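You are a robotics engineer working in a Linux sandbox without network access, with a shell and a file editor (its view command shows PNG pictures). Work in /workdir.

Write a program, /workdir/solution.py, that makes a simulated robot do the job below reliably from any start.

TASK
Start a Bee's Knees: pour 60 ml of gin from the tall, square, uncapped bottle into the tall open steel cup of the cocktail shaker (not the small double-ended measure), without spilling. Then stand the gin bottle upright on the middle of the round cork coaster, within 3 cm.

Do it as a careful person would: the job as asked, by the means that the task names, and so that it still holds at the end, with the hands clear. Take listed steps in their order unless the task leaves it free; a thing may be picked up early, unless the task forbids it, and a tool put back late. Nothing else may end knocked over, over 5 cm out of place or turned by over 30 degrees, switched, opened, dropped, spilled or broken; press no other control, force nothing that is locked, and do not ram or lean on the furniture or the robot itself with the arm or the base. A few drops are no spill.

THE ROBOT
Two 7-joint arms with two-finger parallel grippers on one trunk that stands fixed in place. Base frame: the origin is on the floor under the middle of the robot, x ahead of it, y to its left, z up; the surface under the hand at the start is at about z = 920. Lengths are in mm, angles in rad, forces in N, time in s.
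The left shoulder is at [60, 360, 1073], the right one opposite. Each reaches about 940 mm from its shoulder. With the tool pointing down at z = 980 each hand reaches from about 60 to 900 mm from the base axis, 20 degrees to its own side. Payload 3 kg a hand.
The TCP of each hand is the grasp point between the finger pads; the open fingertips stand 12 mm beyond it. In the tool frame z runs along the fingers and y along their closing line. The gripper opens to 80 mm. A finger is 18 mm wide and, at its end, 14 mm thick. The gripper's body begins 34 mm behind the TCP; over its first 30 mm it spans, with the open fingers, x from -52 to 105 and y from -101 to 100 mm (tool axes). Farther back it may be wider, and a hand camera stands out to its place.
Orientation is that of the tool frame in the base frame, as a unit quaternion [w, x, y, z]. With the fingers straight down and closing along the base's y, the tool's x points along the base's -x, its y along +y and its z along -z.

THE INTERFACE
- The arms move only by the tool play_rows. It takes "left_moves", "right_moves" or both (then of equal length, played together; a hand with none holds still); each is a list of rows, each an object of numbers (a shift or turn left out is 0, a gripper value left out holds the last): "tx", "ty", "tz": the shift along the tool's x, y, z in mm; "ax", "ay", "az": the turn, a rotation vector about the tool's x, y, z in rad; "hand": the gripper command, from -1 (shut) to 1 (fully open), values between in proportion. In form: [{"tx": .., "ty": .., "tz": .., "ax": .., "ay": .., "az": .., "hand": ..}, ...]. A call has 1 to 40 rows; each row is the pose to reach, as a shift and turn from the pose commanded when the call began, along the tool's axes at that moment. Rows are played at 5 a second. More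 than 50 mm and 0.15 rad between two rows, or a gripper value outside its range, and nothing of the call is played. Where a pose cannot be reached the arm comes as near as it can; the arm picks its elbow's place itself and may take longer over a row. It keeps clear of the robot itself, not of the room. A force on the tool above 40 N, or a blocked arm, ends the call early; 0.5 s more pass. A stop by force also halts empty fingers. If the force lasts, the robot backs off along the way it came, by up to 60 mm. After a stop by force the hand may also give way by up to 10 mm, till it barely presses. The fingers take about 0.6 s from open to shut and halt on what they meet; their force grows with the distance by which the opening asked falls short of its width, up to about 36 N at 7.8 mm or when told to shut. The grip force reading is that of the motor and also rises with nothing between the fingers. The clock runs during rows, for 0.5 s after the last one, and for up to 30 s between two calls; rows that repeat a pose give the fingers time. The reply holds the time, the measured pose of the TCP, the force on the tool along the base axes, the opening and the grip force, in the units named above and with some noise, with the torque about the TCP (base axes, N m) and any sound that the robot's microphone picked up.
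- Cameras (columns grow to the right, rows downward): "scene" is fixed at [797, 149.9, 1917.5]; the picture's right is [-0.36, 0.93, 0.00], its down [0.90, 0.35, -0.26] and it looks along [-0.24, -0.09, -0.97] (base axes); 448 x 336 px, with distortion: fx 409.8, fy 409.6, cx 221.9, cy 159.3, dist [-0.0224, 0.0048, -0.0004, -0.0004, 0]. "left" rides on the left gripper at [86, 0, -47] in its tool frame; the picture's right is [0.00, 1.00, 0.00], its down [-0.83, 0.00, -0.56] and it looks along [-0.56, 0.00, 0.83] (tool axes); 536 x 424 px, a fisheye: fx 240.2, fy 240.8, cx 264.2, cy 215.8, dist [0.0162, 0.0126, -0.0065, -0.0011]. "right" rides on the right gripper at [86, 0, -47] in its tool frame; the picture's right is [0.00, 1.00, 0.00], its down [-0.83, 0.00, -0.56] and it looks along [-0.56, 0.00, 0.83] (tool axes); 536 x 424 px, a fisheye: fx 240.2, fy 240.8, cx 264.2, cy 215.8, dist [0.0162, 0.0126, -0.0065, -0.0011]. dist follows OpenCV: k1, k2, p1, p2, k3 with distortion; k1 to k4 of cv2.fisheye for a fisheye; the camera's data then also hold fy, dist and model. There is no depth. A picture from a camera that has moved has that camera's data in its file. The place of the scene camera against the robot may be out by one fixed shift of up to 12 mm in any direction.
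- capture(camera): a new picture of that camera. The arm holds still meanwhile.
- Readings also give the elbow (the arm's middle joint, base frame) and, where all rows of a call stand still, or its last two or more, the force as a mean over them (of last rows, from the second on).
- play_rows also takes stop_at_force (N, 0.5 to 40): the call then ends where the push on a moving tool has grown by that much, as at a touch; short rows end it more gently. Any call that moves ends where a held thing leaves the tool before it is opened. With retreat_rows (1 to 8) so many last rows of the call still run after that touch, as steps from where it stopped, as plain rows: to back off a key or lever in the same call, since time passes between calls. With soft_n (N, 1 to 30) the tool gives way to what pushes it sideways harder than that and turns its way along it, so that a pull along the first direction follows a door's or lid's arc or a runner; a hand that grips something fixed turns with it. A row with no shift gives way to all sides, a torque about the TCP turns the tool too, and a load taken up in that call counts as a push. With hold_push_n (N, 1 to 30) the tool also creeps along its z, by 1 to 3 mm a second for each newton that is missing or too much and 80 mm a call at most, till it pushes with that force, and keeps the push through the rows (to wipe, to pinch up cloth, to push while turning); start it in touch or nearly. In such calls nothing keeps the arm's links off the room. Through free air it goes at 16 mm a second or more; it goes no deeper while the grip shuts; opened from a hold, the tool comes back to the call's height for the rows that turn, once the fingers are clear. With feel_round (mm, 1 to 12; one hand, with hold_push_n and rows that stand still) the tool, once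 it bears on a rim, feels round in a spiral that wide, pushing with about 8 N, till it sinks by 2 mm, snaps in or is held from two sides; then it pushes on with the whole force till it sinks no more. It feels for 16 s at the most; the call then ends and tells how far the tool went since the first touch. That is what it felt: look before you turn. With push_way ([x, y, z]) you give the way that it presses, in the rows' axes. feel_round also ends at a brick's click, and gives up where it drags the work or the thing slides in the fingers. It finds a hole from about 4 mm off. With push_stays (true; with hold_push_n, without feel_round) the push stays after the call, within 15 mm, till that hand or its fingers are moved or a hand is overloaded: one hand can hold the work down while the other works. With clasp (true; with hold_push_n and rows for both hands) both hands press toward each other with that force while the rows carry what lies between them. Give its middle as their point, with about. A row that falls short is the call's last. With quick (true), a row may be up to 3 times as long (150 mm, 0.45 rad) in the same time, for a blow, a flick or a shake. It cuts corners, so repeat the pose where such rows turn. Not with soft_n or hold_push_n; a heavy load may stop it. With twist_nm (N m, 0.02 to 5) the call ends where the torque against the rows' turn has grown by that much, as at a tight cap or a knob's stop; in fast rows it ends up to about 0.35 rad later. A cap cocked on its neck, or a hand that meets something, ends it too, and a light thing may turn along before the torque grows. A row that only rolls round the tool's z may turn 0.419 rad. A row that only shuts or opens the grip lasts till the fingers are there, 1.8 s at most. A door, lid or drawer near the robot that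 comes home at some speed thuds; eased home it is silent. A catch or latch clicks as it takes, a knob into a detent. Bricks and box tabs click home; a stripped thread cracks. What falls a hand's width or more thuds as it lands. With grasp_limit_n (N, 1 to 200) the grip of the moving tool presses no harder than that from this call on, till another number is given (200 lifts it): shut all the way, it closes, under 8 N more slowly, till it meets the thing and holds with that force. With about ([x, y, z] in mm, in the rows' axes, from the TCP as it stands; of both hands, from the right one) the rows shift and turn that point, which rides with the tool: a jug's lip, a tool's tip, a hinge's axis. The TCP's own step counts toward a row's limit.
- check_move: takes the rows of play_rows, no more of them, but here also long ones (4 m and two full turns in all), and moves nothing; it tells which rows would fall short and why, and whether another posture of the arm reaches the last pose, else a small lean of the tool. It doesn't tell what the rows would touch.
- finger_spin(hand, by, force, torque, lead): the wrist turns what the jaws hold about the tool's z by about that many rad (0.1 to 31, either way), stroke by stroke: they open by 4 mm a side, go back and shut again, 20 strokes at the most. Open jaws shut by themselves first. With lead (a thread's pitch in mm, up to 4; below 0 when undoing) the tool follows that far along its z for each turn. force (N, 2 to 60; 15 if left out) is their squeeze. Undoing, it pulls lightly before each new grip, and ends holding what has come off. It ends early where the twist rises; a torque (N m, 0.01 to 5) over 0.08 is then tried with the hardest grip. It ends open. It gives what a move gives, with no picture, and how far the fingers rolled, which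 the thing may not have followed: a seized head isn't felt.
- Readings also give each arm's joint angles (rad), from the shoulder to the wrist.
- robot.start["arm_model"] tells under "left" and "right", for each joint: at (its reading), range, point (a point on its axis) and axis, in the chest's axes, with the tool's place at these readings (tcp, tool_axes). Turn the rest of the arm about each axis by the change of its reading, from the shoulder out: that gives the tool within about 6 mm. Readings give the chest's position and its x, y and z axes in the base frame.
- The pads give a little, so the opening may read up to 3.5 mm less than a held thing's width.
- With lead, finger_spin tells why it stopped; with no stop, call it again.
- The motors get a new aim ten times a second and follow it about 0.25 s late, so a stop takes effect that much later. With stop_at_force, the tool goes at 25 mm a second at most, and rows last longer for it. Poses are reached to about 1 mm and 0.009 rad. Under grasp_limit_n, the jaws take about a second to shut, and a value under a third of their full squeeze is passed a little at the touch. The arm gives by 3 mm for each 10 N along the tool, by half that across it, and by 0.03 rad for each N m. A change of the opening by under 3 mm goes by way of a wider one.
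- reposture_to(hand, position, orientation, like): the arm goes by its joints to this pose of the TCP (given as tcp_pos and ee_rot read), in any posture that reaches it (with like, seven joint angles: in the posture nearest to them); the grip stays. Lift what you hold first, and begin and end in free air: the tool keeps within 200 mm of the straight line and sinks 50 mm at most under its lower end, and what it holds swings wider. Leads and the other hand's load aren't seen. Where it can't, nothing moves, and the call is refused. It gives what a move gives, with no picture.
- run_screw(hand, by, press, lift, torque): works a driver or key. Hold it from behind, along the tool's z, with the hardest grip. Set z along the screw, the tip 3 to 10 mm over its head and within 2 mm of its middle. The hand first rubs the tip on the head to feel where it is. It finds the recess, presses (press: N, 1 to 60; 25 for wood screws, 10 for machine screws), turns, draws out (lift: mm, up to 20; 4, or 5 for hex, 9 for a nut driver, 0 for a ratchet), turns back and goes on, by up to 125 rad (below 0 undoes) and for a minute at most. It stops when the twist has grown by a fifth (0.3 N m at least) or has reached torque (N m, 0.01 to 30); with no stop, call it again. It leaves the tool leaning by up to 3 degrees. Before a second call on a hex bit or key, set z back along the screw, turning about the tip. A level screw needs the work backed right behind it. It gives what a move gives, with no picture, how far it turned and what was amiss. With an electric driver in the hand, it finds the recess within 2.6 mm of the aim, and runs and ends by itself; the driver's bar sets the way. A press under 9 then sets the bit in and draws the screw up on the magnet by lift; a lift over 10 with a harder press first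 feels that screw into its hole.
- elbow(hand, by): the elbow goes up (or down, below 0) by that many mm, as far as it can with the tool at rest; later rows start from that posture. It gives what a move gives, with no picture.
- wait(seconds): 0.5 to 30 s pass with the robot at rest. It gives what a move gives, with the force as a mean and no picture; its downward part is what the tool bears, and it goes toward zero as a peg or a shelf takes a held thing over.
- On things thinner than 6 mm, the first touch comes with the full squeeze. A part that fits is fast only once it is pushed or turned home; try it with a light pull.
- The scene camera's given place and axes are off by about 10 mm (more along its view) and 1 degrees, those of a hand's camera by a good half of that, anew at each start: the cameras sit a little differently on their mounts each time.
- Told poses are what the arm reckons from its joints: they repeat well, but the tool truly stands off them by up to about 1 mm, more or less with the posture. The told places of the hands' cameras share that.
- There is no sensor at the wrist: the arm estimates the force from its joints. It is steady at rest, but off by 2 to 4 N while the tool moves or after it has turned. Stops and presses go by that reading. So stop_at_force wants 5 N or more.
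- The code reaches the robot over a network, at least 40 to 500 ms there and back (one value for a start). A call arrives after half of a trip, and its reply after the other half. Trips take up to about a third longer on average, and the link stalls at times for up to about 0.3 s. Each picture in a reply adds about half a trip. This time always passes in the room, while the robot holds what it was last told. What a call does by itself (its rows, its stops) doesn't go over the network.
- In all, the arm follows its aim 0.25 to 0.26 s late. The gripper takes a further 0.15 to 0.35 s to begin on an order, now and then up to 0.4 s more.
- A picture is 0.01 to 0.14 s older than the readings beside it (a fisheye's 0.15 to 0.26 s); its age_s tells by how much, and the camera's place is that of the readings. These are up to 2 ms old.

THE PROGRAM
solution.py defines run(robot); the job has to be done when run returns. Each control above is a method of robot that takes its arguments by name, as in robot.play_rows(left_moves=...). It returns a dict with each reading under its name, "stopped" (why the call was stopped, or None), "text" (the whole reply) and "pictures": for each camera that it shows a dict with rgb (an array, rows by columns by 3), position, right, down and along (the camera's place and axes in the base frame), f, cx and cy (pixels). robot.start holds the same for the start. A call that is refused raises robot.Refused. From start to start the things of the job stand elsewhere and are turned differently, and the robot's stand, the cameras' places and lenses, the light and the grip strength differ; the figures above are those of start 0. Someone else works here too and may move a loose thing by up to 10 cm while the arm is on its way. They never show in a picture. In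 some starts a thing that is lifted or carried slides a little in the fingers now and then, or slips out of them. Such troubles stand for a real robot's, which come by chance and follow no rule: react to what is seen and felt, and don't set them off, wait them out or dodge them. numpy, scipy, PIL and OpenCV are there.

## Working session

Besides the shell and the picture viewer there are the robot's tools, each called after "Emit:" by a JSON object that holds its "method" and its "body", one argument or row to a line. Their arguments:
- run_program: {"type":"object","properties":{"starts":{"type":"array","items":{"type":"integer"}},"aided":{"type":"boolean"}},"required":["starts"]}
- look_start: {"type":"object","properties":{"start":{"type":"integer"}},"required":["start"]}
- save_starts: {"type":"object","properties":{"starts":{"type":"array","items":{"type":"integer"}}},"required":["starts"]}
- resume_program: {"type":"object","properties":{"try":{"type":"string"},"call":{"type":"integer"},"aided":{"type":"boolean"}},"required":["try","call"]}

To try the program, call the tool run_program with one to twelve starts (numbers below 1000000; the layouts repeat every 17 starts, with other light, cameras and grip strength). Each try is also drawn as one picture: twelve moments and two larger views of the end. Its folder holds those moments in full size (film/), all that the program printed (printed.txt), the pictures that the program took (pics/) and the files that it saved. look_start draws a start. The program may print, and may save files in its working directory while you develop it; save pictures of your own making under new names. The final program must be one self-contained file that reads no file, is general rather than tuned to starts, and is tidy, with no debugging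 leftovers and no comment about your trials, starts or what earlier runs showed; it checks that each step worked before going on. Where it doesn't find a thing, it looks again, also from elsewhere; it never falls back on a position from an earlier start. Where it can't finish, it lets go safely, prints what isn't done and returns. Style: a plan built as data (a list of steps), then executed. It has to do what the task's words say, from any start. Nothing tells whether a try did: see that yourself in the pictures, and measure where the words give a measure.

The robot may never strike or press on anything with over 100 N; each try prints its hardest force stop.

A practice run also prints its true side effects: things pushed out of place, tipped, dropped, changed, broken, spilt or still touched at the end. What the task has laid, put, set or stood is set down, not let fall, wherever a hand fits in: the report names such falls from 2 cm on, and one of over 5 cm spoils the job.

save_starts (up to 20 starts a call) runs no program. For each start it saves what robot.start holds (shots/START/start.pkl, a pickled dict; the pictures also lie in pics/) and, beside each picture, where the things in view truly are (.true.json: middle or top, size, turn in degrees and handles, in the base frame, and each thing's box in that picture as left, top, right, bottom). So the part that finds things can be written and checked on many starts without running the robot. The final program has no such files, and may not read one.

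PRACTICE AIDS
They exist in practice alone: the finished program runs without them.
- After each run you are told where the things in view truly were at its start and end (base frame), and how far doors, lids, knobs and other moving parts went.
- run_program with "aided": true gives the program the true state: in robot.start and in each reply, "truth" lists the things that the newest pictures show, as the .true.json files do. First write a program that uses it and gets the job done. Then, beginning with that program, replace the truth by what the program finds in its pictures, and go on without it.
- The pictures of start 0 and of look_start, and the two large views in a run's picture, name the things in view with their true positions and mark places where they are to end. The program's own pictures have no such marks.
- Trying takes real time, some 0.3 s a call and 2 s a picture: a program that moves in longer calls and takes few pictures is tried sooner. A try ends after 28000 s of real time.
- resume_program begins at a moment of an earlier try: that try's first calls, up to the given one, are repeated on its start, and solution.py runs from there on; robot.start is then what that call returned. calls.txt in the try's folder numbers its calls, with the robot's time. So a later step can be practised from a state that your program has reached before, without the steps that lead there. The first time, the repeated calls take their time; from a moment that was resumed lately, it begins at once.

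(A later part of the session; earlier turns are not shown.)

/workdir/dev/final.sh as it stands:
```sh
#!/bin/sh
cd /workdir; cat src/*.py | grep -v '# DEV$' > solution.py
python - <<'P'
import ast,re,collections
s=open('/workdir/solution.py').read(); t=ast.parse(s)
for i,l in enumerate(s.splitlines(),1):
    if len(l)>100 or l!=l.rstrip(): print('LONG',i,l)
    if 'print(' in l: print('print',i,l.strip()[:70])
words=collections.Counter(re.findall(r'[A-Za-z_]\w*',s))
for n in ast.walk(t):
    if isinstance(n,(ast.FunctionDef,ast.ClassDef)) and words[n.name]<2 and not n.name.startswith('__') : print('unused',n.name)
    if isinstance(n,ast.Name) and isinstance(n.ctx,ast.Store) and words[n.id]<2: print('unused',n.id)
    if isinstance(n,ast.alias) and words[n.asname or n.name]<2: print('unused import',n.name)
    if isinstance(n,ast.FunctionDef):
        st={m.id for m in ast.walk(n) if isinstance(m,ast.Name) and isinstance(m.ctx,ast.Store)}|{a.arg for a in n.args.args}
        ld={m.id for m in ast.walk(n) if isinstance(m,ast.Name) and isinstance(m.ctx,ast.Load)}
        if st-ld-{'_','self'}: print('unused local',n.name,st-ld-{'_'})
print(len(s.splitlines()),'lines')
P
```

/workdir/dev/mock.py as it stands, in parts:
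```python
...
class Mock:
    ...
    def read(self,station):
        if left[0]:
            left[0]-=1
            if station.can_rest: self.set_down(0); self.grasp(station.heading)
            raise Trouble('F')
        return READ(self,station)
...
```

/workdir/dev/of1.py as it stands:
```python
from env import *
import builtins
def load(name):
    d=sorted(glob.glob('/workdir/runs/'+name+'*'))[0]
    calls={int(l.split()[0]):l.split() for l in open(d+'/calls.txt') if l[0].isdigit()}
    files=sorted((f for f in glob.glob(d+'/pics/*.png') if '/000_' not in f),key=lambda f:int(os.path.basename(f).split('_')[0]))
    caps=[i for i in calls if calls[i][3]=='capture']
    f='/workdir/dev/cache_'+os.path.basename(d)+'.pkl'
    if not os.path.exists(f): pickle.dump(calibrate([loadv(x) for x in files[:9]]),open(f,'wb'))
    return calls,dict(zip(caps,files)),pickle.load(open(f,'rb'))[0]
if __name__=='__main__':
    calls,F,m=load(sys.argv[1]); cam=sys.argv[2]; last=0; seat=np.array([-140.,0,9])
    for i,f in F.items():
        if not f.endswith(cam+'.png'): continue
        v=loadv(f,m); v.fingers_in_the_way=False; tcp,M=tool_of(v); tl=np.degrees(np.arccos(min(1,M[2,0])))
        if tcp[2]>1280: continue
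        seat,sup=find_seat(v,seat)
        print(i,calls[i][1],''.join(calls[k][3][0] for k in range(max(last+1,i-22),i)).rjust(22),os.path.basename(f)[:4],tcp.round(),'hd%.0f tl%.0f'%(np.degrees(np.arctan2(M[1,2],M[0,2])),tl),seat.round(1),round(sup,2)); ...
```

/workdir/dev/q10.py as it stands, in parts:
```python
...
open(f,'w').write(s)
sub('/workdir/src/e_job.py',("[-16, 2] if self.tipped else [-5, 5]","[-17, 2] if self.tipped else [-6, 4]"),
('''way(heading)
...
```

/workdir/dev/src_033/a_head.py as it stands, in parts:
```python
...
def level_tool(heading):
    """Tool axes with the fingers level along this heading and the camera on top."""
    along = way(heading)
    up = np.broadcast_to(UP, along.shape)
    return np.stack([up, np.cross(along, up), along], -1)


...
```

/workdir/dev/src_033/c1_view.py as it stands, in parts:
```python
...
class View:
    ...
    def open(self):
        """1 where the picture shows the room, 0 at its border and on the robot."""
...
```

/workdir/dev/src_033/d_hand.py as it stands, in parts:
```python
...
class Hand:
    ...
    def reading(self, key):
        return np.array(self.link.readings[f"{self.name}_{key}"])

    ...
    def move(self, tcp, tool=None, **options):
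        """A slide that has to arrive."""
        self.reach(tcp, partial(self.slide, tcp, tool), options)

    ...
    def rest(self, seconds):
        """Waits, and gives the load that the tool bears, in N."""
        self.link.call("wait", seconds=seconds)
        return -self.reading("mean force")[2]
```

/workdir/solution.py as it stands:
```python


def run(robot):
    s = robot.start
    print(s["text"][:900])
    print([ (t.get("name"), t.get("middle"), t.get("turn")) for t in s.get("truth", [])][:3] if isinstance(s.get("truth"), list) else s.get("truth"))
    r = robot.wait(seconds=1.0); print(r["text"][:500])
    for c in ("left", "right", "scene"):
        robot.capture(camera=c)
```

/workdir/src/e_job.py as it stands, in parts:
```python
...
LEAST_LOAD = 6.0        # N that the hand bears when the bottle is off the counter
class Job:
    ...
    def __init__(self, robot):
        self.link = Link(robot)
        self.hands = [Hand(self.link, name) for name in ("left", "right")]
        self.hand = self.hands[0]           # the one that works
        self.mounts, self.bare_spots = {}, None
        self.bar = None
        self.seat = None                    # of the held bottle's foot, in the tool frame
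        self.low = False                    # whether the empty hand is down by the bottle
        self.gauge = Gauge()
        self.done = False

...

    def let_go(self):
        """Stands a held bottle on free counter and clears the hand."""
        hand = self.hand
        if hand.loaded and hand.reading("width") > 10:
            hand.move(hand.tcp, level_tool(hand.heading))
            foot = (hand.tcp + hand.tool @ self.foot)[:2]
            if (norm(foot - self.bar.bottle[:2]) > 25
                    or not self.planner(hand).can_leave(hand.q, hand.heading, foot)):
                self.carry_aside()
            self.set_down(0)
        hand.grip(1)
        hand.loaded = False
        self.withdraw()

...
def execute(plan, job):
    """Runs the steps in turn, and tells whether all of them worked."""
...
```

```bash
cd /workdir; python - <<'E'
p='src/e_job.py'
s=open(p).read()
old='''        hand = self.hand
        if hand.loaded and hand.reading("width") > 10:
            hand.move(hand.tcp, level_tool(hand.heading))
'''
new='''        hand = self.hand
        if hand.loaded and self.feels_bottle():
            hand.move(hand.tcp, level_tool(hand.heading))
'''
assert old in s
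s=s.replace(old,new)
old2='''    def let_go(self):
'''
new2='''    def feels_bottle(self):
        """Whether the hand bears or squeezes it; fingers that have lost it may stay open."""
        if self.hand.rest(1.5) > LEAST_LOAD:
            return True
        return self.hand.reading("width") > 10 and self.hand.reading("grip_force") > 5

    def let_go(self):
'''
assert s.count(old2)==1
s=s.replace(old2,new2)
open(p,'w').write(s)
E
cd dev; sh final.sh; cat of7_033.txt; grep -n "grip_force" mock.py ../solution.py
```

```text
print 1790 print(f"Could not {name}: {trouble}.")
print 1802 print(f"{verdict}: {job.gauge.poured:.0f} ml are poured, and the bottl
print 1807 print(f"Not done: {job.gauge.poured:.0f} of {WANTED_ML:.0f} ml are pou
unused run
1808 lines
033 640022 184.9 0.0(s12) 21.8 39.9(s4) 54.3(s4) 57.2(s10) 61.3(s10)
033 640023 185.8 0.0 23.5(s9) 43.8(s13) 53.9 62.2(s7)
033 640024 185.4 0.0(s8) 15.4(s11) 20.1(s4) 31.3(s11) 29.4 37.0
033 640025 185.7 0.0 28.3 48.2 56.3 62.0
033 640026 186.1 0.0(s4) 20.6(s9) 22.6 52.2(s5) 59.8
033 640027 185.4 0.0 34.4 50.1 57.2 59.4
033 640028 186.3 0.0(s4) 29.3(s5) 47.6(s13) 54.2(s13) 59.9(s13)
033 640029 186.2 0.0 33.1 49.0 56.1 64.9(s8)
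033 640030 185.8 0.0 19.9 38.1 53.8(s4) 56.5(s5) 60.2(s6)
033 640032 186.2 0.0 25.0(s8) 36.4(s10) 45.1 65.3
033 640033 184.9 0.0 11.9(s4) 21.4(s7) 28.2 47.3 56.3(s9) 55.0 56.4(s4)
mock.py:36:            t,R=m.pose(s.q[h]); r.update({h+'_joint angles':s.q[h],h+'_tcp_pos':t,h+'_ee_rot':np.roll(Rotation.from_matrix(R).as_quat(),1),h+'_width':s.w[h],h+'_grip_force':30,h+'_mean force':[0,0,-13.*bool(s.held)]})
../solution.py:1594:        firmness = np.clip(1.6 * self.hand.reading("grip_force") - 25, 8, 14)
../solution.py:1654:        return self.hand.reading("width") > 10 and self.hand.reading("grip_force") > 5
```

```bash
cd /workdir/dev; cat hg4.py; for s in 640024 640032 640029 640033; do (timeout 500 python hg4.py 033:$s > hg_$s.txt 2>&1 &) ; done; sleep 100; for s in 640024 640032 640029 640033; do echo == $s; cat hg_$s.txt | cut -c1-200; done
```

```text
from of1 import *
ims=[]
for p,n in [a.split(':') for a in sys.argv[1:]]:
    for r in pickle.load(open(f'reads_{p}.pkl','rb')):
        if not r['run'].endswith(n): continue
        m=load(r['run'])[2]; vs=[loadv(f,m) for f in r['files']]
        for v in vs: v.fingers_in_the_way=False
        lv=find_level(vs,r['seat'],165-r['se'],192-r['se'])
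        L=np.arange(155,200,.1); k=(L>166)&(L<192)
        print(n,r['i'],'tips',r['tips'],'seat',r['seat'].round(1),'slide %.1f se %.1f'%(r['slide'],r['se']),r['rest'],'level',None if lv is None else round(lv+r['se']-.068*np.clip(-r['seat'][0]-140+r['se'],0,12)*r['rest'],1),'per view',[round(float(L[k][s.mean(1)[k].argmax()]),1) for s in r['S']])
== 640024
READ 185.2710422999986 0.28008174996976737 0.1065960382992542
640024 147 tips 0 seat [-148.6    0.    14.9] slide 0.0 se -0.3 True level 185.5 per view [186.2, 185.8, 184.6]
READ 182.31701109999884 0.28398992440054677 0.0930781583693001
640024 169 tips 1 seat [-151.5   -0.2   15.2] slide -0.2 se -0.2 True level 182.2 per view [182.7, 182.5, 182.2]
READ 180.8903566999989 0.2982908458407409 0.12088387338140945
640024 220 tips 1 seat [-143.8   -0.4   11.5] slide 0.6 se -0.1 True level 181.2 per view [181.3, 181.1, 180.7]
READ 174.1912937999992 0.23686203772851946 0.10430700584677523
640024 251 tips 1 seat [-139.9   -0.4   11.4] slide 5.0 se -0.2 True level 174.7 per view [179.1, 174.6, 174.3]
READ 178.99907679999916 0.2879483305439528 0.09830955546123778
640024 273 tips 0 seat [-151.4   -0.3   11.5] slide 0.1 se -0.2 True level 178.8 per view [179.5, 179.2, 178.6]
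READ 178.63445129999891 0.3015916220477157 0.12403244791230447
640024 303 tips 1 seat [-140.3   -0.4   12. ] slide 0.4 se -0.1 True level 179.2 per view [179.1, 178.8, 178.7]
READ 172.4281062999993 0.20536324776773893 0.08666362614612423
640024 325 tips 1 seat [-152.8   -0.4   12.4] slide 5.3 se -0.3 True level 172.1 per view [177.7, 172.7, 172.2]
READ 176.92998049999903 0.2993809063648149 0.11306759100370209
640024 356 tips 0 seat [-139.6   -0.2   11.2] slide 0.2 se 0.1 True level 177.7 per view [177.5, 177.4, 177.2]
READ 171.66016859999925 0.29672212445429114 0.10657308927495014
640024 387 tips 1 seat [-136.8   -0.4    8.6] slide 2.3 se 2.4 True level 174.6 per view [174.2, 174.2, 174.1]
READ 168.2118246999994 0.23786669814918884 0.13090156693616198
640024 409 tips 1 seat [-140.9   -0.4    8.5] slide 3.6 se 0.4 True level 169.4 per view [172.5, 169.2, 168.9]
READ 169.68919809999935 0.28375332672902864 0.09088874222562746
640024 431 tips 0 seat [-142.5   -0.4    8.5] slide 2.6 se 2.4 True level 172.5 per view [172.6, 172.5, 172.1]
== 640032
READ 184.7429498999985 0.21796486824034034 0.02853614872214177
640032 139 tips 0 seat [-139.6   -0.6    9.4] slide -0.9 se 0.3 True level 186.1 per view [185.3, 185.5, 184.6]
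READ 179.01960769999886 0.26179616378003445 0.08230781133940744
640032 161 tips 1 seat [-146.4   -0.4   10.4] slide 0.6 se 1.8 True level 180.9 per view [181.0, 180.9, 180.7]
READ 175.26679299999878 0.26384571906295284 0.056267403449417844
640032 183 tips 1 seat [-147.1   -0.2   10.4] slide 0.4 se 3.2 True level 178.5 per view [178.6, 178.6, 178.6]
READ 174.74107569999924 0.2707968602395005 0.03964275784245846
640032 213 tips 1 seat [-138.2   -0.3   11.6] slide 0.4 se 1.4 True level 176.7 per view [176.4, 176.2, 175.9]
READ 170.82810629999946 0.29432214749527014 0.05425858748695307
640032 235 tips 1 seat [-139.5   -0.4   11.5] slide 0.3 se 1.1 True level 172.5 per view [172.1, 171.9, 171.8]
== 640029
READ 185.47738729999864 0.3336583560468737 0.024246596382183745
640029 77 tips 0 seat [-140.1    0.1    9.5] slide -0.2 se 0.0 True level 186.2 per view [185.9, 185.6, 185.0]
READ 178.84201279999888 0.34068487449998164 0.051577697592455944
640029 99 tips 1 seat [-140.5    0.3    9.4] slide -0.5 se -0.2 True level 179.2 per view [178.8, 178.8, 178.3]
READ 175.08069949999916 0.3463506916811036 0.07924706951375436
640029 121 tips 1 seat [-140.1    0.2    9.6] slide -0.2 se 0.2 True level 175.9 per view [175.3, 175.6, 175.3]
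READ 173.6731379999993 0.3527612438764473 0.07449297903989428
640029 143 tips 1 seat [-140.1    0.2    9.6] slide -0.2 se 0.1 True level 174.4 per view [173.7, 174.0, 173.8]
READ 172.77832439999924 0.36600171149039223 0.10597060203960938
640029 165 tips 1 seat [-148.     0.4   10.5] slide -0.1 se -0.4 True level 172.6 per view [172.4, 172.5, 172.5]
== 640033
READ 182.5849487999986 0.31116382165976425 0.06706327461932574
640033 141 tips 0 seat [-138.7    0.9   10.5] slide 0.5 se 1.7 True level 185.0 per view [185.1, 184.6, 184.5]
READ 180.7420127999987 0.31731698470231884 0.06826179282717115
640033 163 tips 1 seat [-142.3    0.9   10.7] slide 0.3 se 1.3 True level 182.4 per view [182.6, 182.3, 181.9]
READ 179.3420127999989 0.26772772376858306 0.08655056085316612
640033 185 tips 1 seat [-146.4    0.7   10.7] slide 0.3 se 0.8 True level 180.4 per view [180.9, 180.6, 180.3]
READ 176.29157319999896 0.3109104296925915 0.07631096444055736
640033 218 tips 1 seat [-138.3    0.8   10.4] slide -0.1 se 2.0 True level 179.0 per view [179.0, 178.5, 178.6]
READ 173.58163659999929 0.29905838609879004 0.09391962459251453
640033 240 tips 1 seat [-141.8    0.7   10.7] slide 0.0 se 0.8 True level 175.0 per view [175.0, 174.9, 174.7]
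READ 171.05051139999946 0.2932674429464386 0.10400019715865323
640033 262 tips 1 seat [-143.3    0.7   10.9] slide 1.8 se 2.2 True level 173.6 per view [173.6, 173.6, 173.4]
READ 172.49554309999928 0.2597332611660926 0.09316873893264249
640033 290 tips 1 seat [-148.9    0.7   11. ] slide 0.2 se 0.5 True level 173.1 per view [173.2, 173.5, 173.3]
READ 171.67832439999933 0.29335572651660546 0.09911178580493872
640033 321 tips 1 seat [-140.4    0.5   12.6] slide -0.5 se 1.1 True level 173.3 per view [173.3, 173.2, 173.0]
READ 172.1085124999994 0.3029150204080787 0.10323715958951346
640033 343 tips 1 seat [-143.8    0.5   12.6] slide 0.1 se 0.5 True level 173.1 per view [173.0, 172.8, 172.7]
READ 171.83870059999938 0.290015488826114 0.11341742042946142
640033 365 tips 1 seat [-146.7    0.5   12.9] slide 1.4 se 0.7 True level 172.6 per view [172.8, 172.6, 172.5]
```

Emit:
{"method": "run_program", "body": {
  "starts": [640031],
  "aided": false
}}

```text
start 640031: the program ran to its end; ended at 553 s after 321 calls; force stops 0; side effects: none; picture: runs/036_start640031/film.png
truly, at the start (base frame, mm): gin bottle middle [888.0, -10.0, 1072.0], turned 113.0 degrees; cocktail shaker middle [717.0, -222.0, 995.0], turned 28.0 degrees; coaster middle [488.0, 162.0, 923.0], turned -137.0 degrees; shaker lid middle [797.0, -410.0, 956.0], turned 90.0 degrees
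truly, at the end (base frame, mm): gin bottle middle [488.0, 161.0, 1078.0], turned 151.0 degrees; cocktail shaker middle [717.0, -222.0, 995.0], turned 28.0 degrees; coaster middle [488.0, 162.0, 923.0], turned -138.0 degrees
truly, parts that move: middle bar drawer slides from 0 (shut) to 320 (open) mm: 0 at the start, 0 to 0 on the way, 0 at the end; empty swing-top bottle stopper turns from 0 (shut) to 180 (open) degrees: -0 at the start, -0 to -0 on the way, -0 at the end; empty swing-top bottle bail turns from 0 (shut) to 170 (open) degrees: -0 at the start, -0 to -0 on the way, -0 at the end; empty swing-top bottle lever turns from 0 (shut) to 135 (open) degrees: -0 at the start, -0 to -0 on the way, -0 at the end
Done: 61 ml are poured, and the bottle stands 2 mm from the coaster's middle.
```

```bash
cd /workdir; grep -n "class Bar" -A62 solution.py; cd dev; cp ../solution.py final_036.py; rm -rf src_036; cp -r ../src src_036; cat > td4.py <<'E'


real_run = run


def run(robot):
    job = Job(robot)
    job.hand = job.hands[0]; job.hand.loaded = True; job.low = True
    job.seat = np.array([-140., 0, 9.5])
    bar = job.bar = Bar.__new__(Bar)
    bar.views, bar.clutter, bar.floor = [], [(994., 56., 60., 1045.), (797., -410., 50., 1000.)], 0.0
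    bar.bottle = np.array([891., -14., np.radians(13)])
    bar.places = {CUP: np.array([717., -222.]), COASTER: np.array([488., 162.])}
    print("retreat", execute(RETREAT, job))
    for _ in range(4):
        if execute(PLAN, job):
            print("done", job.gauge.poured, job.bar.off_coaster); return
        print("retreat", execute(RETREAT, job))
E
cat final_036.py td4.py > ../solution.py
```

```text
987:class Bar:
988-    """What stands on the counter, as a survey's views show it."""
989-
990-    def __init__(self, views, bare_spots):
991-        self.views = views
992-        rings = find_rings(views)
993-        self.bottle, support = max((fit_bottle(views, xy, floor) for xy in bottle_candidates(views)
994-                                    for floor in (0, COASTER_HEIGHT)), key=lambda fit: fit[1])
995-        if support < 0.16:
996-            raise Trouble("the gin bottle was not found")
997-        cups = [place for place, support in CUP.candidates(views, rings)
998-                if support > CUP.least and norm(place - self.bottle[:2]) > 70]
999-        coasters = [place for place, support in COASTER.candidates(views, rings)
1000-                    if support > COASTER.least
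1001-                    and (warmth(views, place) > 0.12 or norm(place - self.bottle[:2]) < 30)]
1002-        for kind, found in ((CUP, cups), (COASTER, coasters)):
1003-            if not found:
1004-                raise Trouble(f"the {kind.name} was not found")
1005-        self.places = {CUP: cups[0], COASTER: coasters[0]}
1006-        self.bottle = refine_bottle(views, self.bottle, self.floor)
1007-        known = np.array([self.bottle[:2], *self.places.values()])
1008-        posts = [kind.post(place) for kind in BARWARE
1009-                 for place, support in kind.candidates(views, rings) if support > kind.least]
1010-        posts += [(x, y, radius + 2, COUNTER_Z + height + 5)
1011-                  for x, y, radius, height, support in rings if support > 0.25]
1012-        self.clutter = []
1013-        for post in sorted(map(np.array, posts), key=lambda post: -post[3]):
1014-            if norm(known - post[:2]).min() > 25 + post[2] and not any(
1015-                    norm(post[:2] - kept[:2]) + post[2] < kept[2] + 4 for kept in self.clutter):
1016-                self.clutter.append(post)
1017-        self.ground = cv2.convexHull(np.vstack(
1018-            [bare_spots, *(place + 70 * RING[:, :2] for place in known)]).astype(np.float32))
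1019-
1020-    @property
1021-    def floor(self):
1022-        """How high over the counter the bottle stands."""
1023-        return COASTER_HEIGHT if self.off_coaster < COASTER_RADIUS else 0.0
1024-
1025-    @property
1026-    def off_coaster(self):
1027-        return norm(self.bottle[:2] - self.places[COASTER])
1028-
1029-    def can_stand(self, xy):
1030-        """Whether there is free counter for the bottle at this place."""
1031-        posts = np.array(self.clutter + [kind.post(place) for kind, place in self.places.items()])
1032-        return (cv2.pointPolygonTest(self.ground, tuple(map(float, xy)), True) > 55
1033-                and (norm(posts[:, :2] - xy) - posts[:, 2]).min() > 55)
1034-
1035-
1036-# ---------------------------------------------------------------- the bottle in the hand
1037-
1038-SHOULDER = Glass(np.r_[np.arange(130, 170, 2.0), np.arange(170, 283, 1.0)])
1039-BOTTLE_IN_TOOL = np.array([[0.0, 0, 1], [0, -1, 0], [1, 0, 0]])
1040-
1041-
1042-def tool_of(view):
1043-    """The TCP and the tool's axes when a hand's camera took this picture."""
1044-    tool = view.told_axes @ CAMERA_AXES_IN_TOOL.T
1045-    return view.picture["position"] - tool @ CAMERA_IN_TOOL, tool
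1046-
1047-
1048-def seat_support(view, seats, sigma):
1049-    """How well the hand's view shows the bottle with its foot at each place in the tool frame."""
```

Emit:
{"method": "resume_program", "body": {
  "try": "033_start640031",
  "call": 124,
  "aided": false
}}

```text
start 640031: the program crashed; ended at 248 s after 0 calls; force stops 1, the hardest at 40 N; side effects: none; picture: runs/037_start640031/film.png
truly, at the start (base frame, mm): gin bottle middle [888.0, -10.0, 1072.0], turned 113.0 degrees; cocktail shaker middle [717.0, -222.0, 995.0], turned 28.0 degrees; coaster middle [488.0, 162.0, 923.0], turned -137.0 degrees; shaker lid middle [797.0, -410.0, 956.0], turned 90.0 degrees
truly, at the end (base frame, mm): gin bottle middle [886.0, -12.0, 1072.0], turned 104.0 degrees; cocktail shaker middle [717.0, -222.0, 995.0], turned 28.0 degrees; coaster middle [488.0, 162.0, 923.0], turned -137.0 degrees; cocktail glass middle [994.0, 56.0, 979.0], turned 90.0 degrees; gin bottle cap middle [770.0, 260.0, 929.0], turned 90.0 degrees; lemon middle [938.0, 295.0, 951.0]; lemon dish middle [930.0, 320.0, 939.0], turned 90.0 degrees; lemon middle [915.0, 344.0, 953.0]; shaker lid middle [797.0, -410.0, 956.0], turned 90.0 degrees; middle bar drawer middle [603.0, -50.0, 771.0], slid to 0.0 (shut 0.0, open 320.0); jigger middle [935.0, -435.0, 978.0], turned 90.0 degrees
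truly, parts that move: middle bar drawer slides from 0 (shut) to 320 (open) mm: 0 at the start, 0 to 0 on the way, 0 at the end
Traceback (most recent call last):
  File "solution.py", line 1819, in run
    bar.views, bar.clutter, bar.floor = [], [(994., 56., 60., 1045.), (797., -410., 50., 1000.)], 0.0
                            ^^^^^^^^^
AttributeError: property 'floor' of 'Bar' object has no setter
```

```bash
cd /workdir/dev; sh final.sh | tail -1; cat of7.py; for b in 026 027 028 029 030; do (timeout 550 python of7.py $b > of7_$b.txt 2>&1 &); done; sleep 150; cat of7_026.txt of7_027.txt of7_028.txt of7_029.txt of7_030.txt; grep -h "^Done" ../runs/02[6-9]_*/printed.txt ../runs/03[03]_*/printed.txt | awk '{print $2}' | sort -n | uniq -c
```

```text
1808 lines
from of6 import *
for run,g in itertools.groupby(good,lambda r:r['run']):
    g=list(g); e=np.array([est(r,'mix',0,20,6,'trim')-.068*np.clip(r['slid'],0,12)*r['rest'] for r in g])
    if run[:3] in sys.argv[1:]: print(run[:3],run[9:],'%.1f'%e[0],' '.join(('%.1f'%((e[0]-x)*4.75))+('(s%.0f)'%r['slid'] if r['slid']>3 else '') for x,r in zip(e,g)))
026 7001 185.0 0.0 24.9 43.6 56.8
026 7002 185.3 0.0 27.2 47.7(s5) 55.4(s5) 63.5(s12)
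026 7003 185.1 0.0(s12) 25.4(s13) 41.5
026 7004 178.5 0.0 9.3 23.4 25.9
026 7005 185.4 0.0 33.7 60.8
026 7006 185.1 0.0 28.4 44.9 51.4 60.5
026 7007 185.4 0.0 32.3 46.1 53.8
026 7008 185.1 0.0 26.6(s4) 41.9(s11) 53.7(s12) 58.7
026 7009 185.4 0.0 20.3 30.5(s5) 44.7(s7) 52.2 60.6
026 7010 185.3 0.0 30.4 44.6 58.9
027 820011 185.9 0.0 19.4 34.9 52.3(s3) 59.7(s4)
027 820012 187.2 0.0 36.4
027 820013 185.5 0.0(s6) 27.8(s9) 48.3(s9) 57.2(s14) 60.0(s14) 59.8
027 820014 185.5 0.0 28.0 44.4 57.9 58.7
027 820015 179.9 0.0(s7) 11.4(s13) 20.6 35.6(s6)
027 820016 185.9 0.0 33.4 48.2 55.6 60.4
027 820017 186.2 0.0 37.0 48.5 54.7 59.3
027 820018 184.7 0.0 28.1(s4) 48.1(s4) 53.9(s10) 60.3
027 820019 185.1 0.0 22.8 36.4(s5) 53.6(s7) 56.3(s10) 58.5(s13)
027 820020 185.5 0.0 36.7 53.1 59.6
027 820021 185.1 0.0 28.8 59.9
027 820022 185.6 0.0 27.8 46.0(s7) 61.1(s11)
028 820015 185.8 0.0 29.1(s3) 45.2(s4) 56.7(s9) 59.4
028 930002 187.4 0.0(s14) 25.6 46.3(s7) 57.2(s7) 64.7(s12)
028 930003 186.3 0.0 29.4 45.6 53.9 60.1
028 930004 180.7 0.0 19.7(s6) 26.7(s10) 29.6 34.2
028 930005 186.1 0.0 28.4 42.4 57.9
028 930006 186.6 0.0(s12) 29.0(s13) 42.3(s9) 54.6(s14) 58.2(s14)
029 930007 185.8 0.0 34.4 51.1 55.7(s5) 57.7(s8)
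029 930008 185.5 0.0 33.1(s5) 47.9(s5) 55.5(s9) 61.9(s4)
029 930009 186.1 0.0 30.3(s5) 45.6(s8) 56.2(s12) 60.1
029 930010 185.3 0.0(s10) 29.8(s10) 48.8(s10) 55.0 59.1
029 930011 185.6 0.0 18.0 32.7(s4) 50.0(s7) 48.5 56.5 60.3(s7)
029 930012 185.4 0.0 24.5 43.1 58.5
029 930013 185.2 0.0 30.4 44.6 54.2 57.8
029 930014 186.2 0.0(s3) 29.8(s4) 38.5 51.7(s4) 51.2(s7) 66.8(s8)
029 930015 185.7 0.0 27.8 47.1 55.6 58.2(s6)
029 930016 185.4 0.0 29.9 49.7 55.4 56.6 62.0
029 930017 184.9 0.0 31.3 48.6 55.6 61.5
029 930018 185.3 0.0(s9) 21.0(s11) 34.3 52.1(s4) 58.0(s5)
030 640010 185.1 0.0(s10) 29.0 44.2(s5) 59.0(s5)
030 640011 185.7 0.0 32.7 43.3 56.1 60.1
030 640012 186.2 0.0 36.2(s4)
030 640013 185.9 0.0 29.1 48.4 55.6 59.2
030 640014 184.9 0.0 27.8 46.4 56.4
030 640015 185.2 0.0 18.5(s10) 54.1 62.4
030 640016 186.7 0.0(s15) 22.9 24.2(s4) 24.3(s5)
030 640017 178.1 0.0 13.8 19.7
030 640018 187.9 0.0(s11) 30.3(s11) 47.7(s11) 53.6(s11) 59.9
030 640019 183.8 0.0(s10) 30.8(s10) 44.4(s11) 51.6 57.3 63.5
030 640020 185.4 0.0 33.0 46.3 58.1 62.4
030 640021 185.2 0.0(s8) 29.5(s8) 48.0(s8) 59.0(s8) 60.7(s8)
      6 58
     15 59
     13 60
      6 61
      6 62
      5 63
      1 64
      1 82
```

```bash
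cd /workdir/dev; sed -i 's/bar.views, bar.clutter, bar.floor = \(.*\), 0.0$/bar.views, bar.clutter = \1/' td4.py; grep -n "bar.views" td4.py; cat final_036.py td4.py > ../solution.py
```

```text
11:    bar.views, bar.clutter = [], [(994., 56., 60., 1045.), (797., -410., 50., 1000.)]
```

Emit:
{"method": "resume_program", "body": {
  "try": "033_start640031",
  "call": 124,
  "aided": false
}}

```text
start 640031: the program ran to its end; ended at 694 s after 276 calls; force stops 1, the hardest at 40 N; side effects: none; picture: runs/038_start640031/film.png
truly, at the start (base frame, mm): gin bottle middle [888.0, -10.0, 1072.0], turned 113.0 degrees; cocktail shaker middle [717.0, -222.0, 995.0], turned 28.0 degrees; coaster middle [488.0, 162.0, 923.0], turned -137.0 degrees; shaker lid middle [797.0, -410.0, 956.0], turned 90.0 degrees
truly, at the end (base frame, mm): gin bottle middle [489.0, 163.0, 1078.0], turned 130.0 degrees; cocktail shaker middle [717.0, -222.0, 995.0], turned 28.0 degrees; coaster middle [488.0, 162.0, 923.0], turned -137.0 degrees
truly, parts that move: middle bar drawer slides from 0 (shut) to 320 (open) mm: 0 at the start, 0 to 0 on the way, 0 at the end; empty swing-top bottle stopper turns from 0 (shut) to 180 (open) degrees: -0 at the start, -0 to -0 on the way, -0 at the end; empty swing-top bottle bail turns from 0 (shut) to 170 (open) degrees: -0 at the start, -0 to -0 on the way, -0 at the end; empty swing-top bottle lever turns from 0 (shut) to 135 (open) degrees: -0 at the start, -0 to -0 on the way, -0 at the end
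retreat True
done 59.2824700000141 0.4194106074937438
```

```bash
cd /workdir/dev; sh final.sh | tail -1; cmp ../solution.py final_036.py && echo same
```

```text
1808 lines
same
```

Emit:
{"method": "run_program", "body": {
  "starts": [640034,640035,640036,640037,640038,640039,640040,640041,640042,640043,640044,640045],
  "aided": false
}}

```text
start 640034: the program ran to its end; ended at 276 s after 184 calls; force stops 0; side effects: none; picture: runs/039_start640034/film.png
truly, at the start (base frame, mm): gin bottle middle [368.0, -12.0, 1072.0], turned -17.0 degrees; cocktail shaker middle [314.0, -133.0, 995.0], turned -142.0 degrees; coaster middle [479.0, 136.0, 923.0], turned -116.0 degrees; ice cube middle [543.0, -400.0, 986.0], turned 129.0 degrees; shaker lid middle [547.0, -260.0, 956.0], turned 90.0 degrees; ice cube middle [518.0, -416.0, 986.0], turned 55.0 degrees; ice cube middle [542.0, -432.0, 986.0], turned 157.0 degrees; ice cube middle [584.0, -434.0, 984.0], turned -175.0 degrees
truly, at the end (base frame, mm): gin bottle middle [478.0, 137.0, 1078.0], turned 6.0 degrees; cocktail shaker middle [314.0, -133.0, 995.0], turned -142.0 degrees; coaster middle [479.0, 136.0, 923.0], turned -116.0 degrees
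truly, parts that move: middle bar drawer slides from 0 (shut) to 320 (open) mm: 0 at the start, 0 to 0 on the way, 0 at the end
Done: 59 ml are poured, and the bottle stands 0 mm from the coaster's middle.

start 640035: the program ran to its end; ended at 433 s after 273 calls; force stops 0; side effects: none; picture: runs/039_start640035/film.png
truly, at the start (base frame, mm): gin bottle middle [674.0, -171.0, 1072.0], turned -143.0 degrees; cocktail shaker middle [823.0, 151.0, 995.0], turned -171.0 degrees; coaster middle [932.0, -249.0, 923.0], turned -101.0 degrees; jigger middle [565.0, 285.0, 978.0], turned -90.0 degrees; cocktail glass middle [506.0, -206.0, 979.0], turned -90.0 degrees; coupe glass middle [435.0, -305.0, 979.0], turned -90.0 degrees; shaker lid middle [703.0, 260.0, 956.0], turned -90.0 degrees
truly, at the end (base frame, mm): gin bottle middle [932.0, -248.0, 1078.0], turned -110.0 degrees; cocktail shaker middle [823.0, 151.0, 995.0], turned -171.0 degrees; coaster middle [932.0, -249.0, 923.0], turned -101.0 degrees
Done: 59 ml are poured, and the bottle stands 1 mm from the coaster's middle.

start 640036: the program ran to its end; ended at 354 s after 204 calls; force stops 0; side effects: none; picture: runs/039_start640036/film.png
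truly, at the start (base frame, mm): gin bottle middle [736.0, -45.0, 1072.0], turned 2.0 degrees; cocktail shaker middle [445.0, -168.0, 995.0], turned 89.0 degrees; coaster middle [524.0, 165.0, 923.0], turned -164.0 degrees; shaker lid middle [697.0, -410.0, 956.0], turned 90.0 degrees
truly, at the end (base frame, mm): gin bottle middle [523.0, 164.0, 1078.0], turned 28.0 degrees; cocktail shaker middle [445.0, -168.0, 995.0], turned 89.0 degrees; coaster middle [524.0, 165.0, 923.0], turned -164.0 degrees
truly, parts that move: empty swing-top bottle stopper turns from 0 (shut) to 180 (open) degrees: -0 at the start, -0 to -0 on the way, -0 at the end; empty swing-top bottle bail turns from 0 (shut) to 170 (open) degrees: -0 at the start, -0 to -0 on the way, -0 at the end; empty swing-top bottle lever turns from 0 (shut) to 135 (open) degrees: -0 at the start, -0 to -0 on the way, -0 at the end; middle bar drawer slides from 0 (shut) to 320 (open) mm: 0 at the start, 0 to 0 on the way, 0 at the end
Done: 61 ml are poured, and the bottle stands 1 mm from the coaster's middle.

start 640037: the program ran to its end; ended at 312 s after 207 calls; force stops 0; side effects: none; picture: runs/039_start640037/film.png
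truly, at the start (base frame, mm): gin bottle middle [631.0, -184.0, 1072.0], turned 101.0 degrees; cocktail shaker middle [463.0, -323.0, 995.0], turned -4.0 degrees; coaster middle [355.0, 318.0, 923.0], turned -142.0 degrees
truly, at the end (base frame, mm): gin bottle middle [353.0, 316.0, 1078.0], turned -128.0 degrees; cocktail shaker middle [463.0, -323.0, 995.0], turned -4.0 degrees; coaster middle [355.0, 318.0, 923.0], turned -142.0 degrees
truly, parts that move: empty swing-top bottle stopper turns from 0 (shut) to 180 (open) degrees: -0 at the start, -0 to -0 on the way, -0 at the end; empty swing-top bottle bail turns from 0 (shut) to 170 (open) degrees: -0 at the start, -0 to -0 on the way, -0 at the end; middle bar drawer slides from 0 (shut) to 320 (open) mm: 0 at the start, 0 to 0 on the way, 0 at the end
Done: 59 ml are poured, and the bottle stands 0 mm from the coaster's middle.

start 640038: the program ran to its end; ended at 378 s after 207 calls; force stops 0; side effects: none; picture: runs/039_start640038/film.png
truly, at the start (base frame, mm): gin bottle middle [787.0, 106.0, 1072.0], turned -29.0 degrees; cocktail shaker middle [524.0, 97.0, 995.0], turned -176.0 degrees; coaster middle [679.0, -97.0, 923.0], turned 157.0 degrees; jigger middle [515.0, 285.0, 978.0], turned -90.0 degrees; cocktail glass middle [456.0, -206.0, 979.0], turned -90.0 degrees
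truly, at the end (base frame, mm): gin bottle middle [679.0, -98.0, 1078.0], turned -11.0 degrees; cocktail shaker middle [524.0, 97.0, 995.0], turned -176.0 degrees; coaster middle [679.0, -97.0, 923.0], turned 157.0 degrees
Done: 60 ml are poured, and the bottle stands 1 mm from the coaster's middle.

start 640039: the program ran to its end; ended at 346 s after 204 calls; force stops 0; side effects: none; picture: runs/039_start640039/film.png
truly, at the start (base frame, mm): gin bottle middle [407.0, -65.0, 1072.0], turned 111.0 degrees; cocktail shaker middle [872.0, 201.0, 995.0], turned -9.0 degrees; coaster middle [873.0, -207.0, 923.0], turned 159.0 degrees; cocktail glass middle [456.0, -206.0, 979.0], turned -90.0 degrees; coupe glass middle [385.0, -305.0, 979.0], turned -90.0 degrees; lemon middle [511.0, -445.0, 951.0]; lemon middle [534.0, -494.0, 953.0]; gin bottle cap middle [680.0, -410.0, 929.0], turned -90.0 degrees; lemon dish middle [520.0, -470.0, 939.0], turned -90.0 degrees; jigger middle [515.0, 285.0, 978.0], turned -90.0 degrees
truly, at the end (base frame, mm): gin bottle middle [870.0, -207.0, 1078.0], turned 164.0 degrees; cocktail shaker middle [872.0, 201.0, 995.0], turned -9.0 degrees; coaster middle [873.0, -207.0, 923.0], turned 159.0 degrees
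truly, parts that move: empty swing-top bottle stopper turns from 0 (shut) to 180 (open) degrees: -0 at the start, -0 to -0 on the way, -0 at the end
Done: 60 ml are poured, and the bottle stands 1 mm from the coaster's middle.

start 640040: the program ran to its end; ended at 379 s after 205 calls; force stops 0; side effects: none; picture: runs/039_start640040/film.png
truly, at the start (base frame, mm): gin bottle middle [515.0, 93.0, 1072.0], turned -30.0 degrees; cocktail shaker middle [823.0, 147.0, 995.0], turned 158.0 degrees; coaster middle [892.0, -90.0, 923.0], turned -90.0 degrees; cocktail glass middle [506.0, -206.0, 979.0], turned -90.0 degrees; jigger middle [565.0, 285.0, 978.0], turned -90.0 degrees; coupe glass middle [435.0, -305.0, 979.0], turned -90.0 degrees; ice cube middle [666.0, 434.0, 984.0], turned 5.0 degrees; ice cube middle [707.0, 400.0, 986.0], turned -51.0 degrees; ice cube middle [645.0, 418.0, 962.0], turned 93.0 degrees; ice cube middle [708.0, 432.0, 986.0], turned -23.0 degrees; ice cube middle [660.0, 466.0, 976.0], turned 50.0 degrees; ice cube middle [629.0, 451.0, 962.0], turned -159.0 degrees; ice cube middle [732.0, 416.0, 986.0], turned -125.0 degrees; ice cube middle [678.0, 418.0, 961.0], turned 121.0 degrees; ice cube middle [694.0, 479.0, 986.0], turned 88.0 degrees; ice cube middle [698.0, 397.0, 961.0], turned -167.0 degrees
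truly, at the end (base frame, mm): gin bottle middle [891.0, -88.0, 1078.0], turned -4.0 degrees; cocktail shaker middle [823.0, 147.0, 995.0], turned 158.0 degrees; coaster middle [893.0, -90.0, 923.0], turned -90.0 degrees
truly, parts that move: middle bar drawer slides from 0 (shut) to 320 (open) mm: 0 at the start, 0 to 0 on the way, 0 at the end
Done: 61 ml are poured, and the bottle stands 0 mm from the coaster's middle.

start 640041: the program ran to its end; ended at 765 s after 489 calls; force stops 0; side effects: none; picture: runs/039_start640041/film.png
truly, at the start (base frame, mm): gin bottle middle [837.0, -160.0, 1072.0], turned 149.0 degrees; cocktail shaker middle [671.0, -201.0, 995.0], turned 31.0 degrees; coaster middle [600.0, 251.0, 923.0], turned -131.0 degrees
truly, at the end (base frame, mm): gin bottle middle [599.0, 251.0, 1078.0], turned 116.0 degrees; cocktail shaker middle [671.0, -201.0, 995.0], turned 31.0 degrees; coaster middle [600.0, 251.0, 923.0], turned -131.0 degrees
truly, parts that move: honey syrup bottle lever turns from 0 (shut) to 135 (open) degrees: 25 at the start, 25 to 25 on the way, 25 at the end; honey syrup bottle stopper turns from 0 (shut) to 180 (open) degrees: -63.8 at the start, -63.8 to -63.8 on the way, -63.8 at the end; honey syrup bottle bail turns from 0 (shut) to 170 (open) degrees: 160.2 at the start, 160.2 to 160.2 on the way, 160.2 at the end; middle bar drawer slides from 0 (shut) to 320 (open) mm: 0 at the start, 0 to 0 on the way, 0 at the end
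Could not take the bottle: the bottle does not sit well in the fingers.
Done: 59 ml are poured, and the bottle stands 1 mm from the coaster's middle.

start 640042: the program ran to its end; ended at 365 s after 221 calls; force stops 0; side effects: none; picture: runs/039_start640042/film.png
truly, at the start (base frame, mm): gin bottle middle [820.0, -67.0, 1072.0], turned -44.0 degrees; cocktail shaker middle [728.0, 58.0, 995.0], turned 99.0 degrees; coaster middle [856.0, -265.0, 923.0], turned -50.0 degrees; coupe glass middle [435.0, -255.0, 979.0], turned -90.0 degrees; cocktail glass middle [506.0, -156.0, 979.0], turned -90.0 degrees; lemon middle [562.0, -395.0, 951.0]; lemon middle [585.0, -444.0, 953.0]; jigger middle [565.0, 335.0, 978.0], turned -90.0 degrees; lemon dish middle [570.0, -420.0, 939.0], turned -90.0 degrees
truly, at the end (base frame, mm): gin bottle middle [856.0, -265.0, 1078.0], turned -62.0 degrees; cocktail shaker middle [728.0, 58.0, 995.0], turned 99.0 degrees; coaster middle [856.0, -265.0, 923.0], turned -50.0 degrees
truly, parts that move: middle bar drawer slides from 0 (shut) to 320 (open) mm: 0 at the start, 0 to 0 on the way, 0 at the end
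Done: 61 ml are poured, and the bottle stands 1 mm from the coaster's middle.

start 640043: the program ran to its end; ended at 1088 s after 650 calls; force stops 0; side effects: none; picture: runs/039_start640043/film.png
truly, at the start (base frame, mm): gin bottle middle [518.0, -24.0, 1072.0], turned -104.0 degrees; cocktail shaker middle [976.0, 237.0, 995.0], turned -173.0 degrees; coaster middle [746.0, -190.0, 923.0], turned -63.0 degrees; jigger middle [615.0, 285.0, 978.0], turned -90.0 degrees; cocktail glass middle [556.0, -206.0, 979.0], turned -90.0 degrees; coupe glass middle [485.0, -305.0, 979.0], turned -90.0 degrees; ice cube middle [716.0, 434.0, 984.0], turned 5.0 degrees; ice cube middle [695.0, 418.0, 962.0], turned 93.0 degrees; ice cube middle [757.0, 400.0, 986.0], turned -51.0 degrees; cocktail strainer middle [475.0, 430.0, 925.0], turned 110.0 degrees; ice cube middle [679.0, 451.0, 962.0], turned -159.0 degrees; shaker lid middle [753.0, 260.0, 956.0], turned -90.0 degrees; ice cube middle [758.0, 432.0, 986.0], turned -23.0 degrees; ice cube middle [728.0, 418.0, 961.0], turned 121.0 degrees; ice cube middle [710.0, 466.0, 976.0], turned 50.0 degrees; ice cube middle [748.0, 397.0, 961.0], turned -167.0 degrees
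truly, at the end (base frame, mm): gin bottle middle [745.0, -192.0, 1078.0], turned -166.0 degrees; cocktail shaker middle [976.0, 237.0, 995.0], turned -173.0 degrees; coaster middle [746.0, -190.0, 923.0], turned -63.0 degrees
truly, parts that move: honey syrup bottle lever turns from 0 (shut) to 135 (open) degrees: 25 at the start, 25 to 25 on the way, 25 at the end; honey syrup bottle bail turns from 0 (shut) to 170 (open) degrees: 160.2 at the start, 160.2 to 160.2 on the way, 160.2 at the end; honey syrup bottle stopper turns from 0 (shut) to 180 (open) degrees: -63.8 at the start, -63.8 to -63.8 on the way, -63.8 at the end; middle bar drawer slides from 0 (shut) to 320 (open) mm: 0 at the start, 0 to 0 on the way, 0 at the end
Could not pour the gin into the shaker's cup: the bottle has slid in the fingers.
Could not pour the gin into the shaker's cup: the bottle has slipped.
Done: 65 ml are poured, and the bottle stands 2 mm from the coaster's middle.

start 640044: the program ran to its end; ended at 326 s after 218 calls; force stops 0; side effects: none; picture: runs/039_start640044/film.png
truly, at the start (base frame, mm): gin bottle middle [519.0, 36.0, 1072.0], turned 173.0 degrees; cocktail shaker middle [777.0, 143.0, 995.0], turned -101.0 degrees; coaster middle [805.0, -136.0, 923.0], turned -10.0 degrees; jigger middle [515.0, 285.0, 978.0], turned -90.0 degrees; shaker lid middle [653.0, 260.0, 956.0], turned -90.0 degrees; cocktail glass middle [456.0, -206.0, 979.0], turned -90.0 degrees; ice cube middle [657.0, 400.0, 986.0], turned -51.0 degrees; ice cube middle [617.0, 434.0, 984.0], turned 5.0 degrees; ice cube middle [595.0, 418.0, 962.0], turned 93.0 degrees; cocktail strainer middle [376.0, 430.0, 925.0], turned 110.0 degrees; ice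 cube middle [658.0, 432.0, 986.0], turned -23.0 degrees; ice cube middle [579.0, 451.0, 962.0], turned -159.0 degrees; ice cube middle [648.0, 397.0, 961.0], turned -167.0 degrees; ice cube middle [628.0, 417.0, 961.0], turned 121.0 degrees; ice cube middle [682.0, 416.0, 986.0], turned -125.0 degrees; coupe glass middle [385.0, -305.0, 979.0], turned -90.0 degrees
truly, at the end (base frame, mm): gin bottle middle [806.0, -137.0, 1078.0], turned 136.0 degrees; cocktail shaker middle [777.0, 143.0, 995.0], turned -101.0 degrees; coaster middle [805.0, -136.0, 923.0], turned -10.0 degrees
truly, parts that move: empty swing-top bottle stopper turns from 0 (shut) to 180 (open) degrees: -0 at the start, -0 to -0 on the way, -0 at the end; empty swing-top bottle bail turns from 0 (shut) to 170 (open) degrees: -0 at the start, -0 to -0 on the way, -0 at the end; empty swing-top bottle lever turns from 0 (shut) to 135 (open) degrees: -0 at the start, -0 to -0 on the way, -0 at the end
Done: 59 ml are poured, and the bottle stands 1 mm from the coaster's middle.

start 640045: the program ran to its end; ended at 633 s after 355 calls; force stops 0; side effects: none; picture: runs/039_start640045/film.png
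truly, at the start (base frame, mm): gin bottle middle [477.0, -62.0, 1072.0], turned -117.0 degrees; cocktail shaker middle [760.0, -31.0, 995.0], turned 80.0 degrees; coaster middle [927.0, -101.0, 923.0], turned 166.0 degrees; cocktail glass middle [506.0, -206.0, 979.0], turned -90.0 degrees; coupe glass middle [435.0, -305.0, 979.0], turned -90.0 degrees; jigger middle [565.0, 285.0, 978.0], turned -90.0 degrees
truly, at the end (base frame, mm): gin bottle middle [925.0, -102.0, 1078.0], turned -128.0 degrees; cocktail shaker middle [760.0, -31.0, 995.0], turned 80.0 degrees; coaster middle [927.0, -100.0, 923.0], turned 166.0 degrees
truly, parts that move: middle bar drawer slides from 0 (shut) to 320 (open) mm: 0 at the start, 0 to 0 on the way, 0 at the end
Done: 63 ml are poured, and the bottle stands 1 mm from the coaster's middle.
```

```bash
cd /workdir/dev; timeout 500 python of4.py 039; timeout 70 python of7.py 039
```

```text
039 68
039 640034 186.7 0.0 31.4 46.7 59.4
039 640035 186.0 0.0 30.3 41.8 52.7 58.3
039 640036 185.4 0.0 25.1 45.2 55.1(s3) 61.4(s3)
039 640037 185.8 0.0 30.3 47.4 55.2 58.7
039 640038 185.5 0.0 27.1 47.4 53.6 59.6
039 640039 185.7 0.0 28.0 43.7 54.7 58.7
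039 640040 185.8 0.0 30.7 52.0 52.2 63.4(s13)
039 640041 185.6 0.0(s6) 20.8 37.0(s11) 47.6
039 640042 185.3 0.0 30.7 45.6 54.7 60.4
039 640043 185.9 0.0 30.1(s9) 49.9(s10) 54.2 55.2(s5) 65.6(s4)
039 640044 185.3 0.0 26.4 42.4 57.4 58.4
039 640045 186.2 0.0 28.7 45.7 55.6 58.2 62.9(s7)
```

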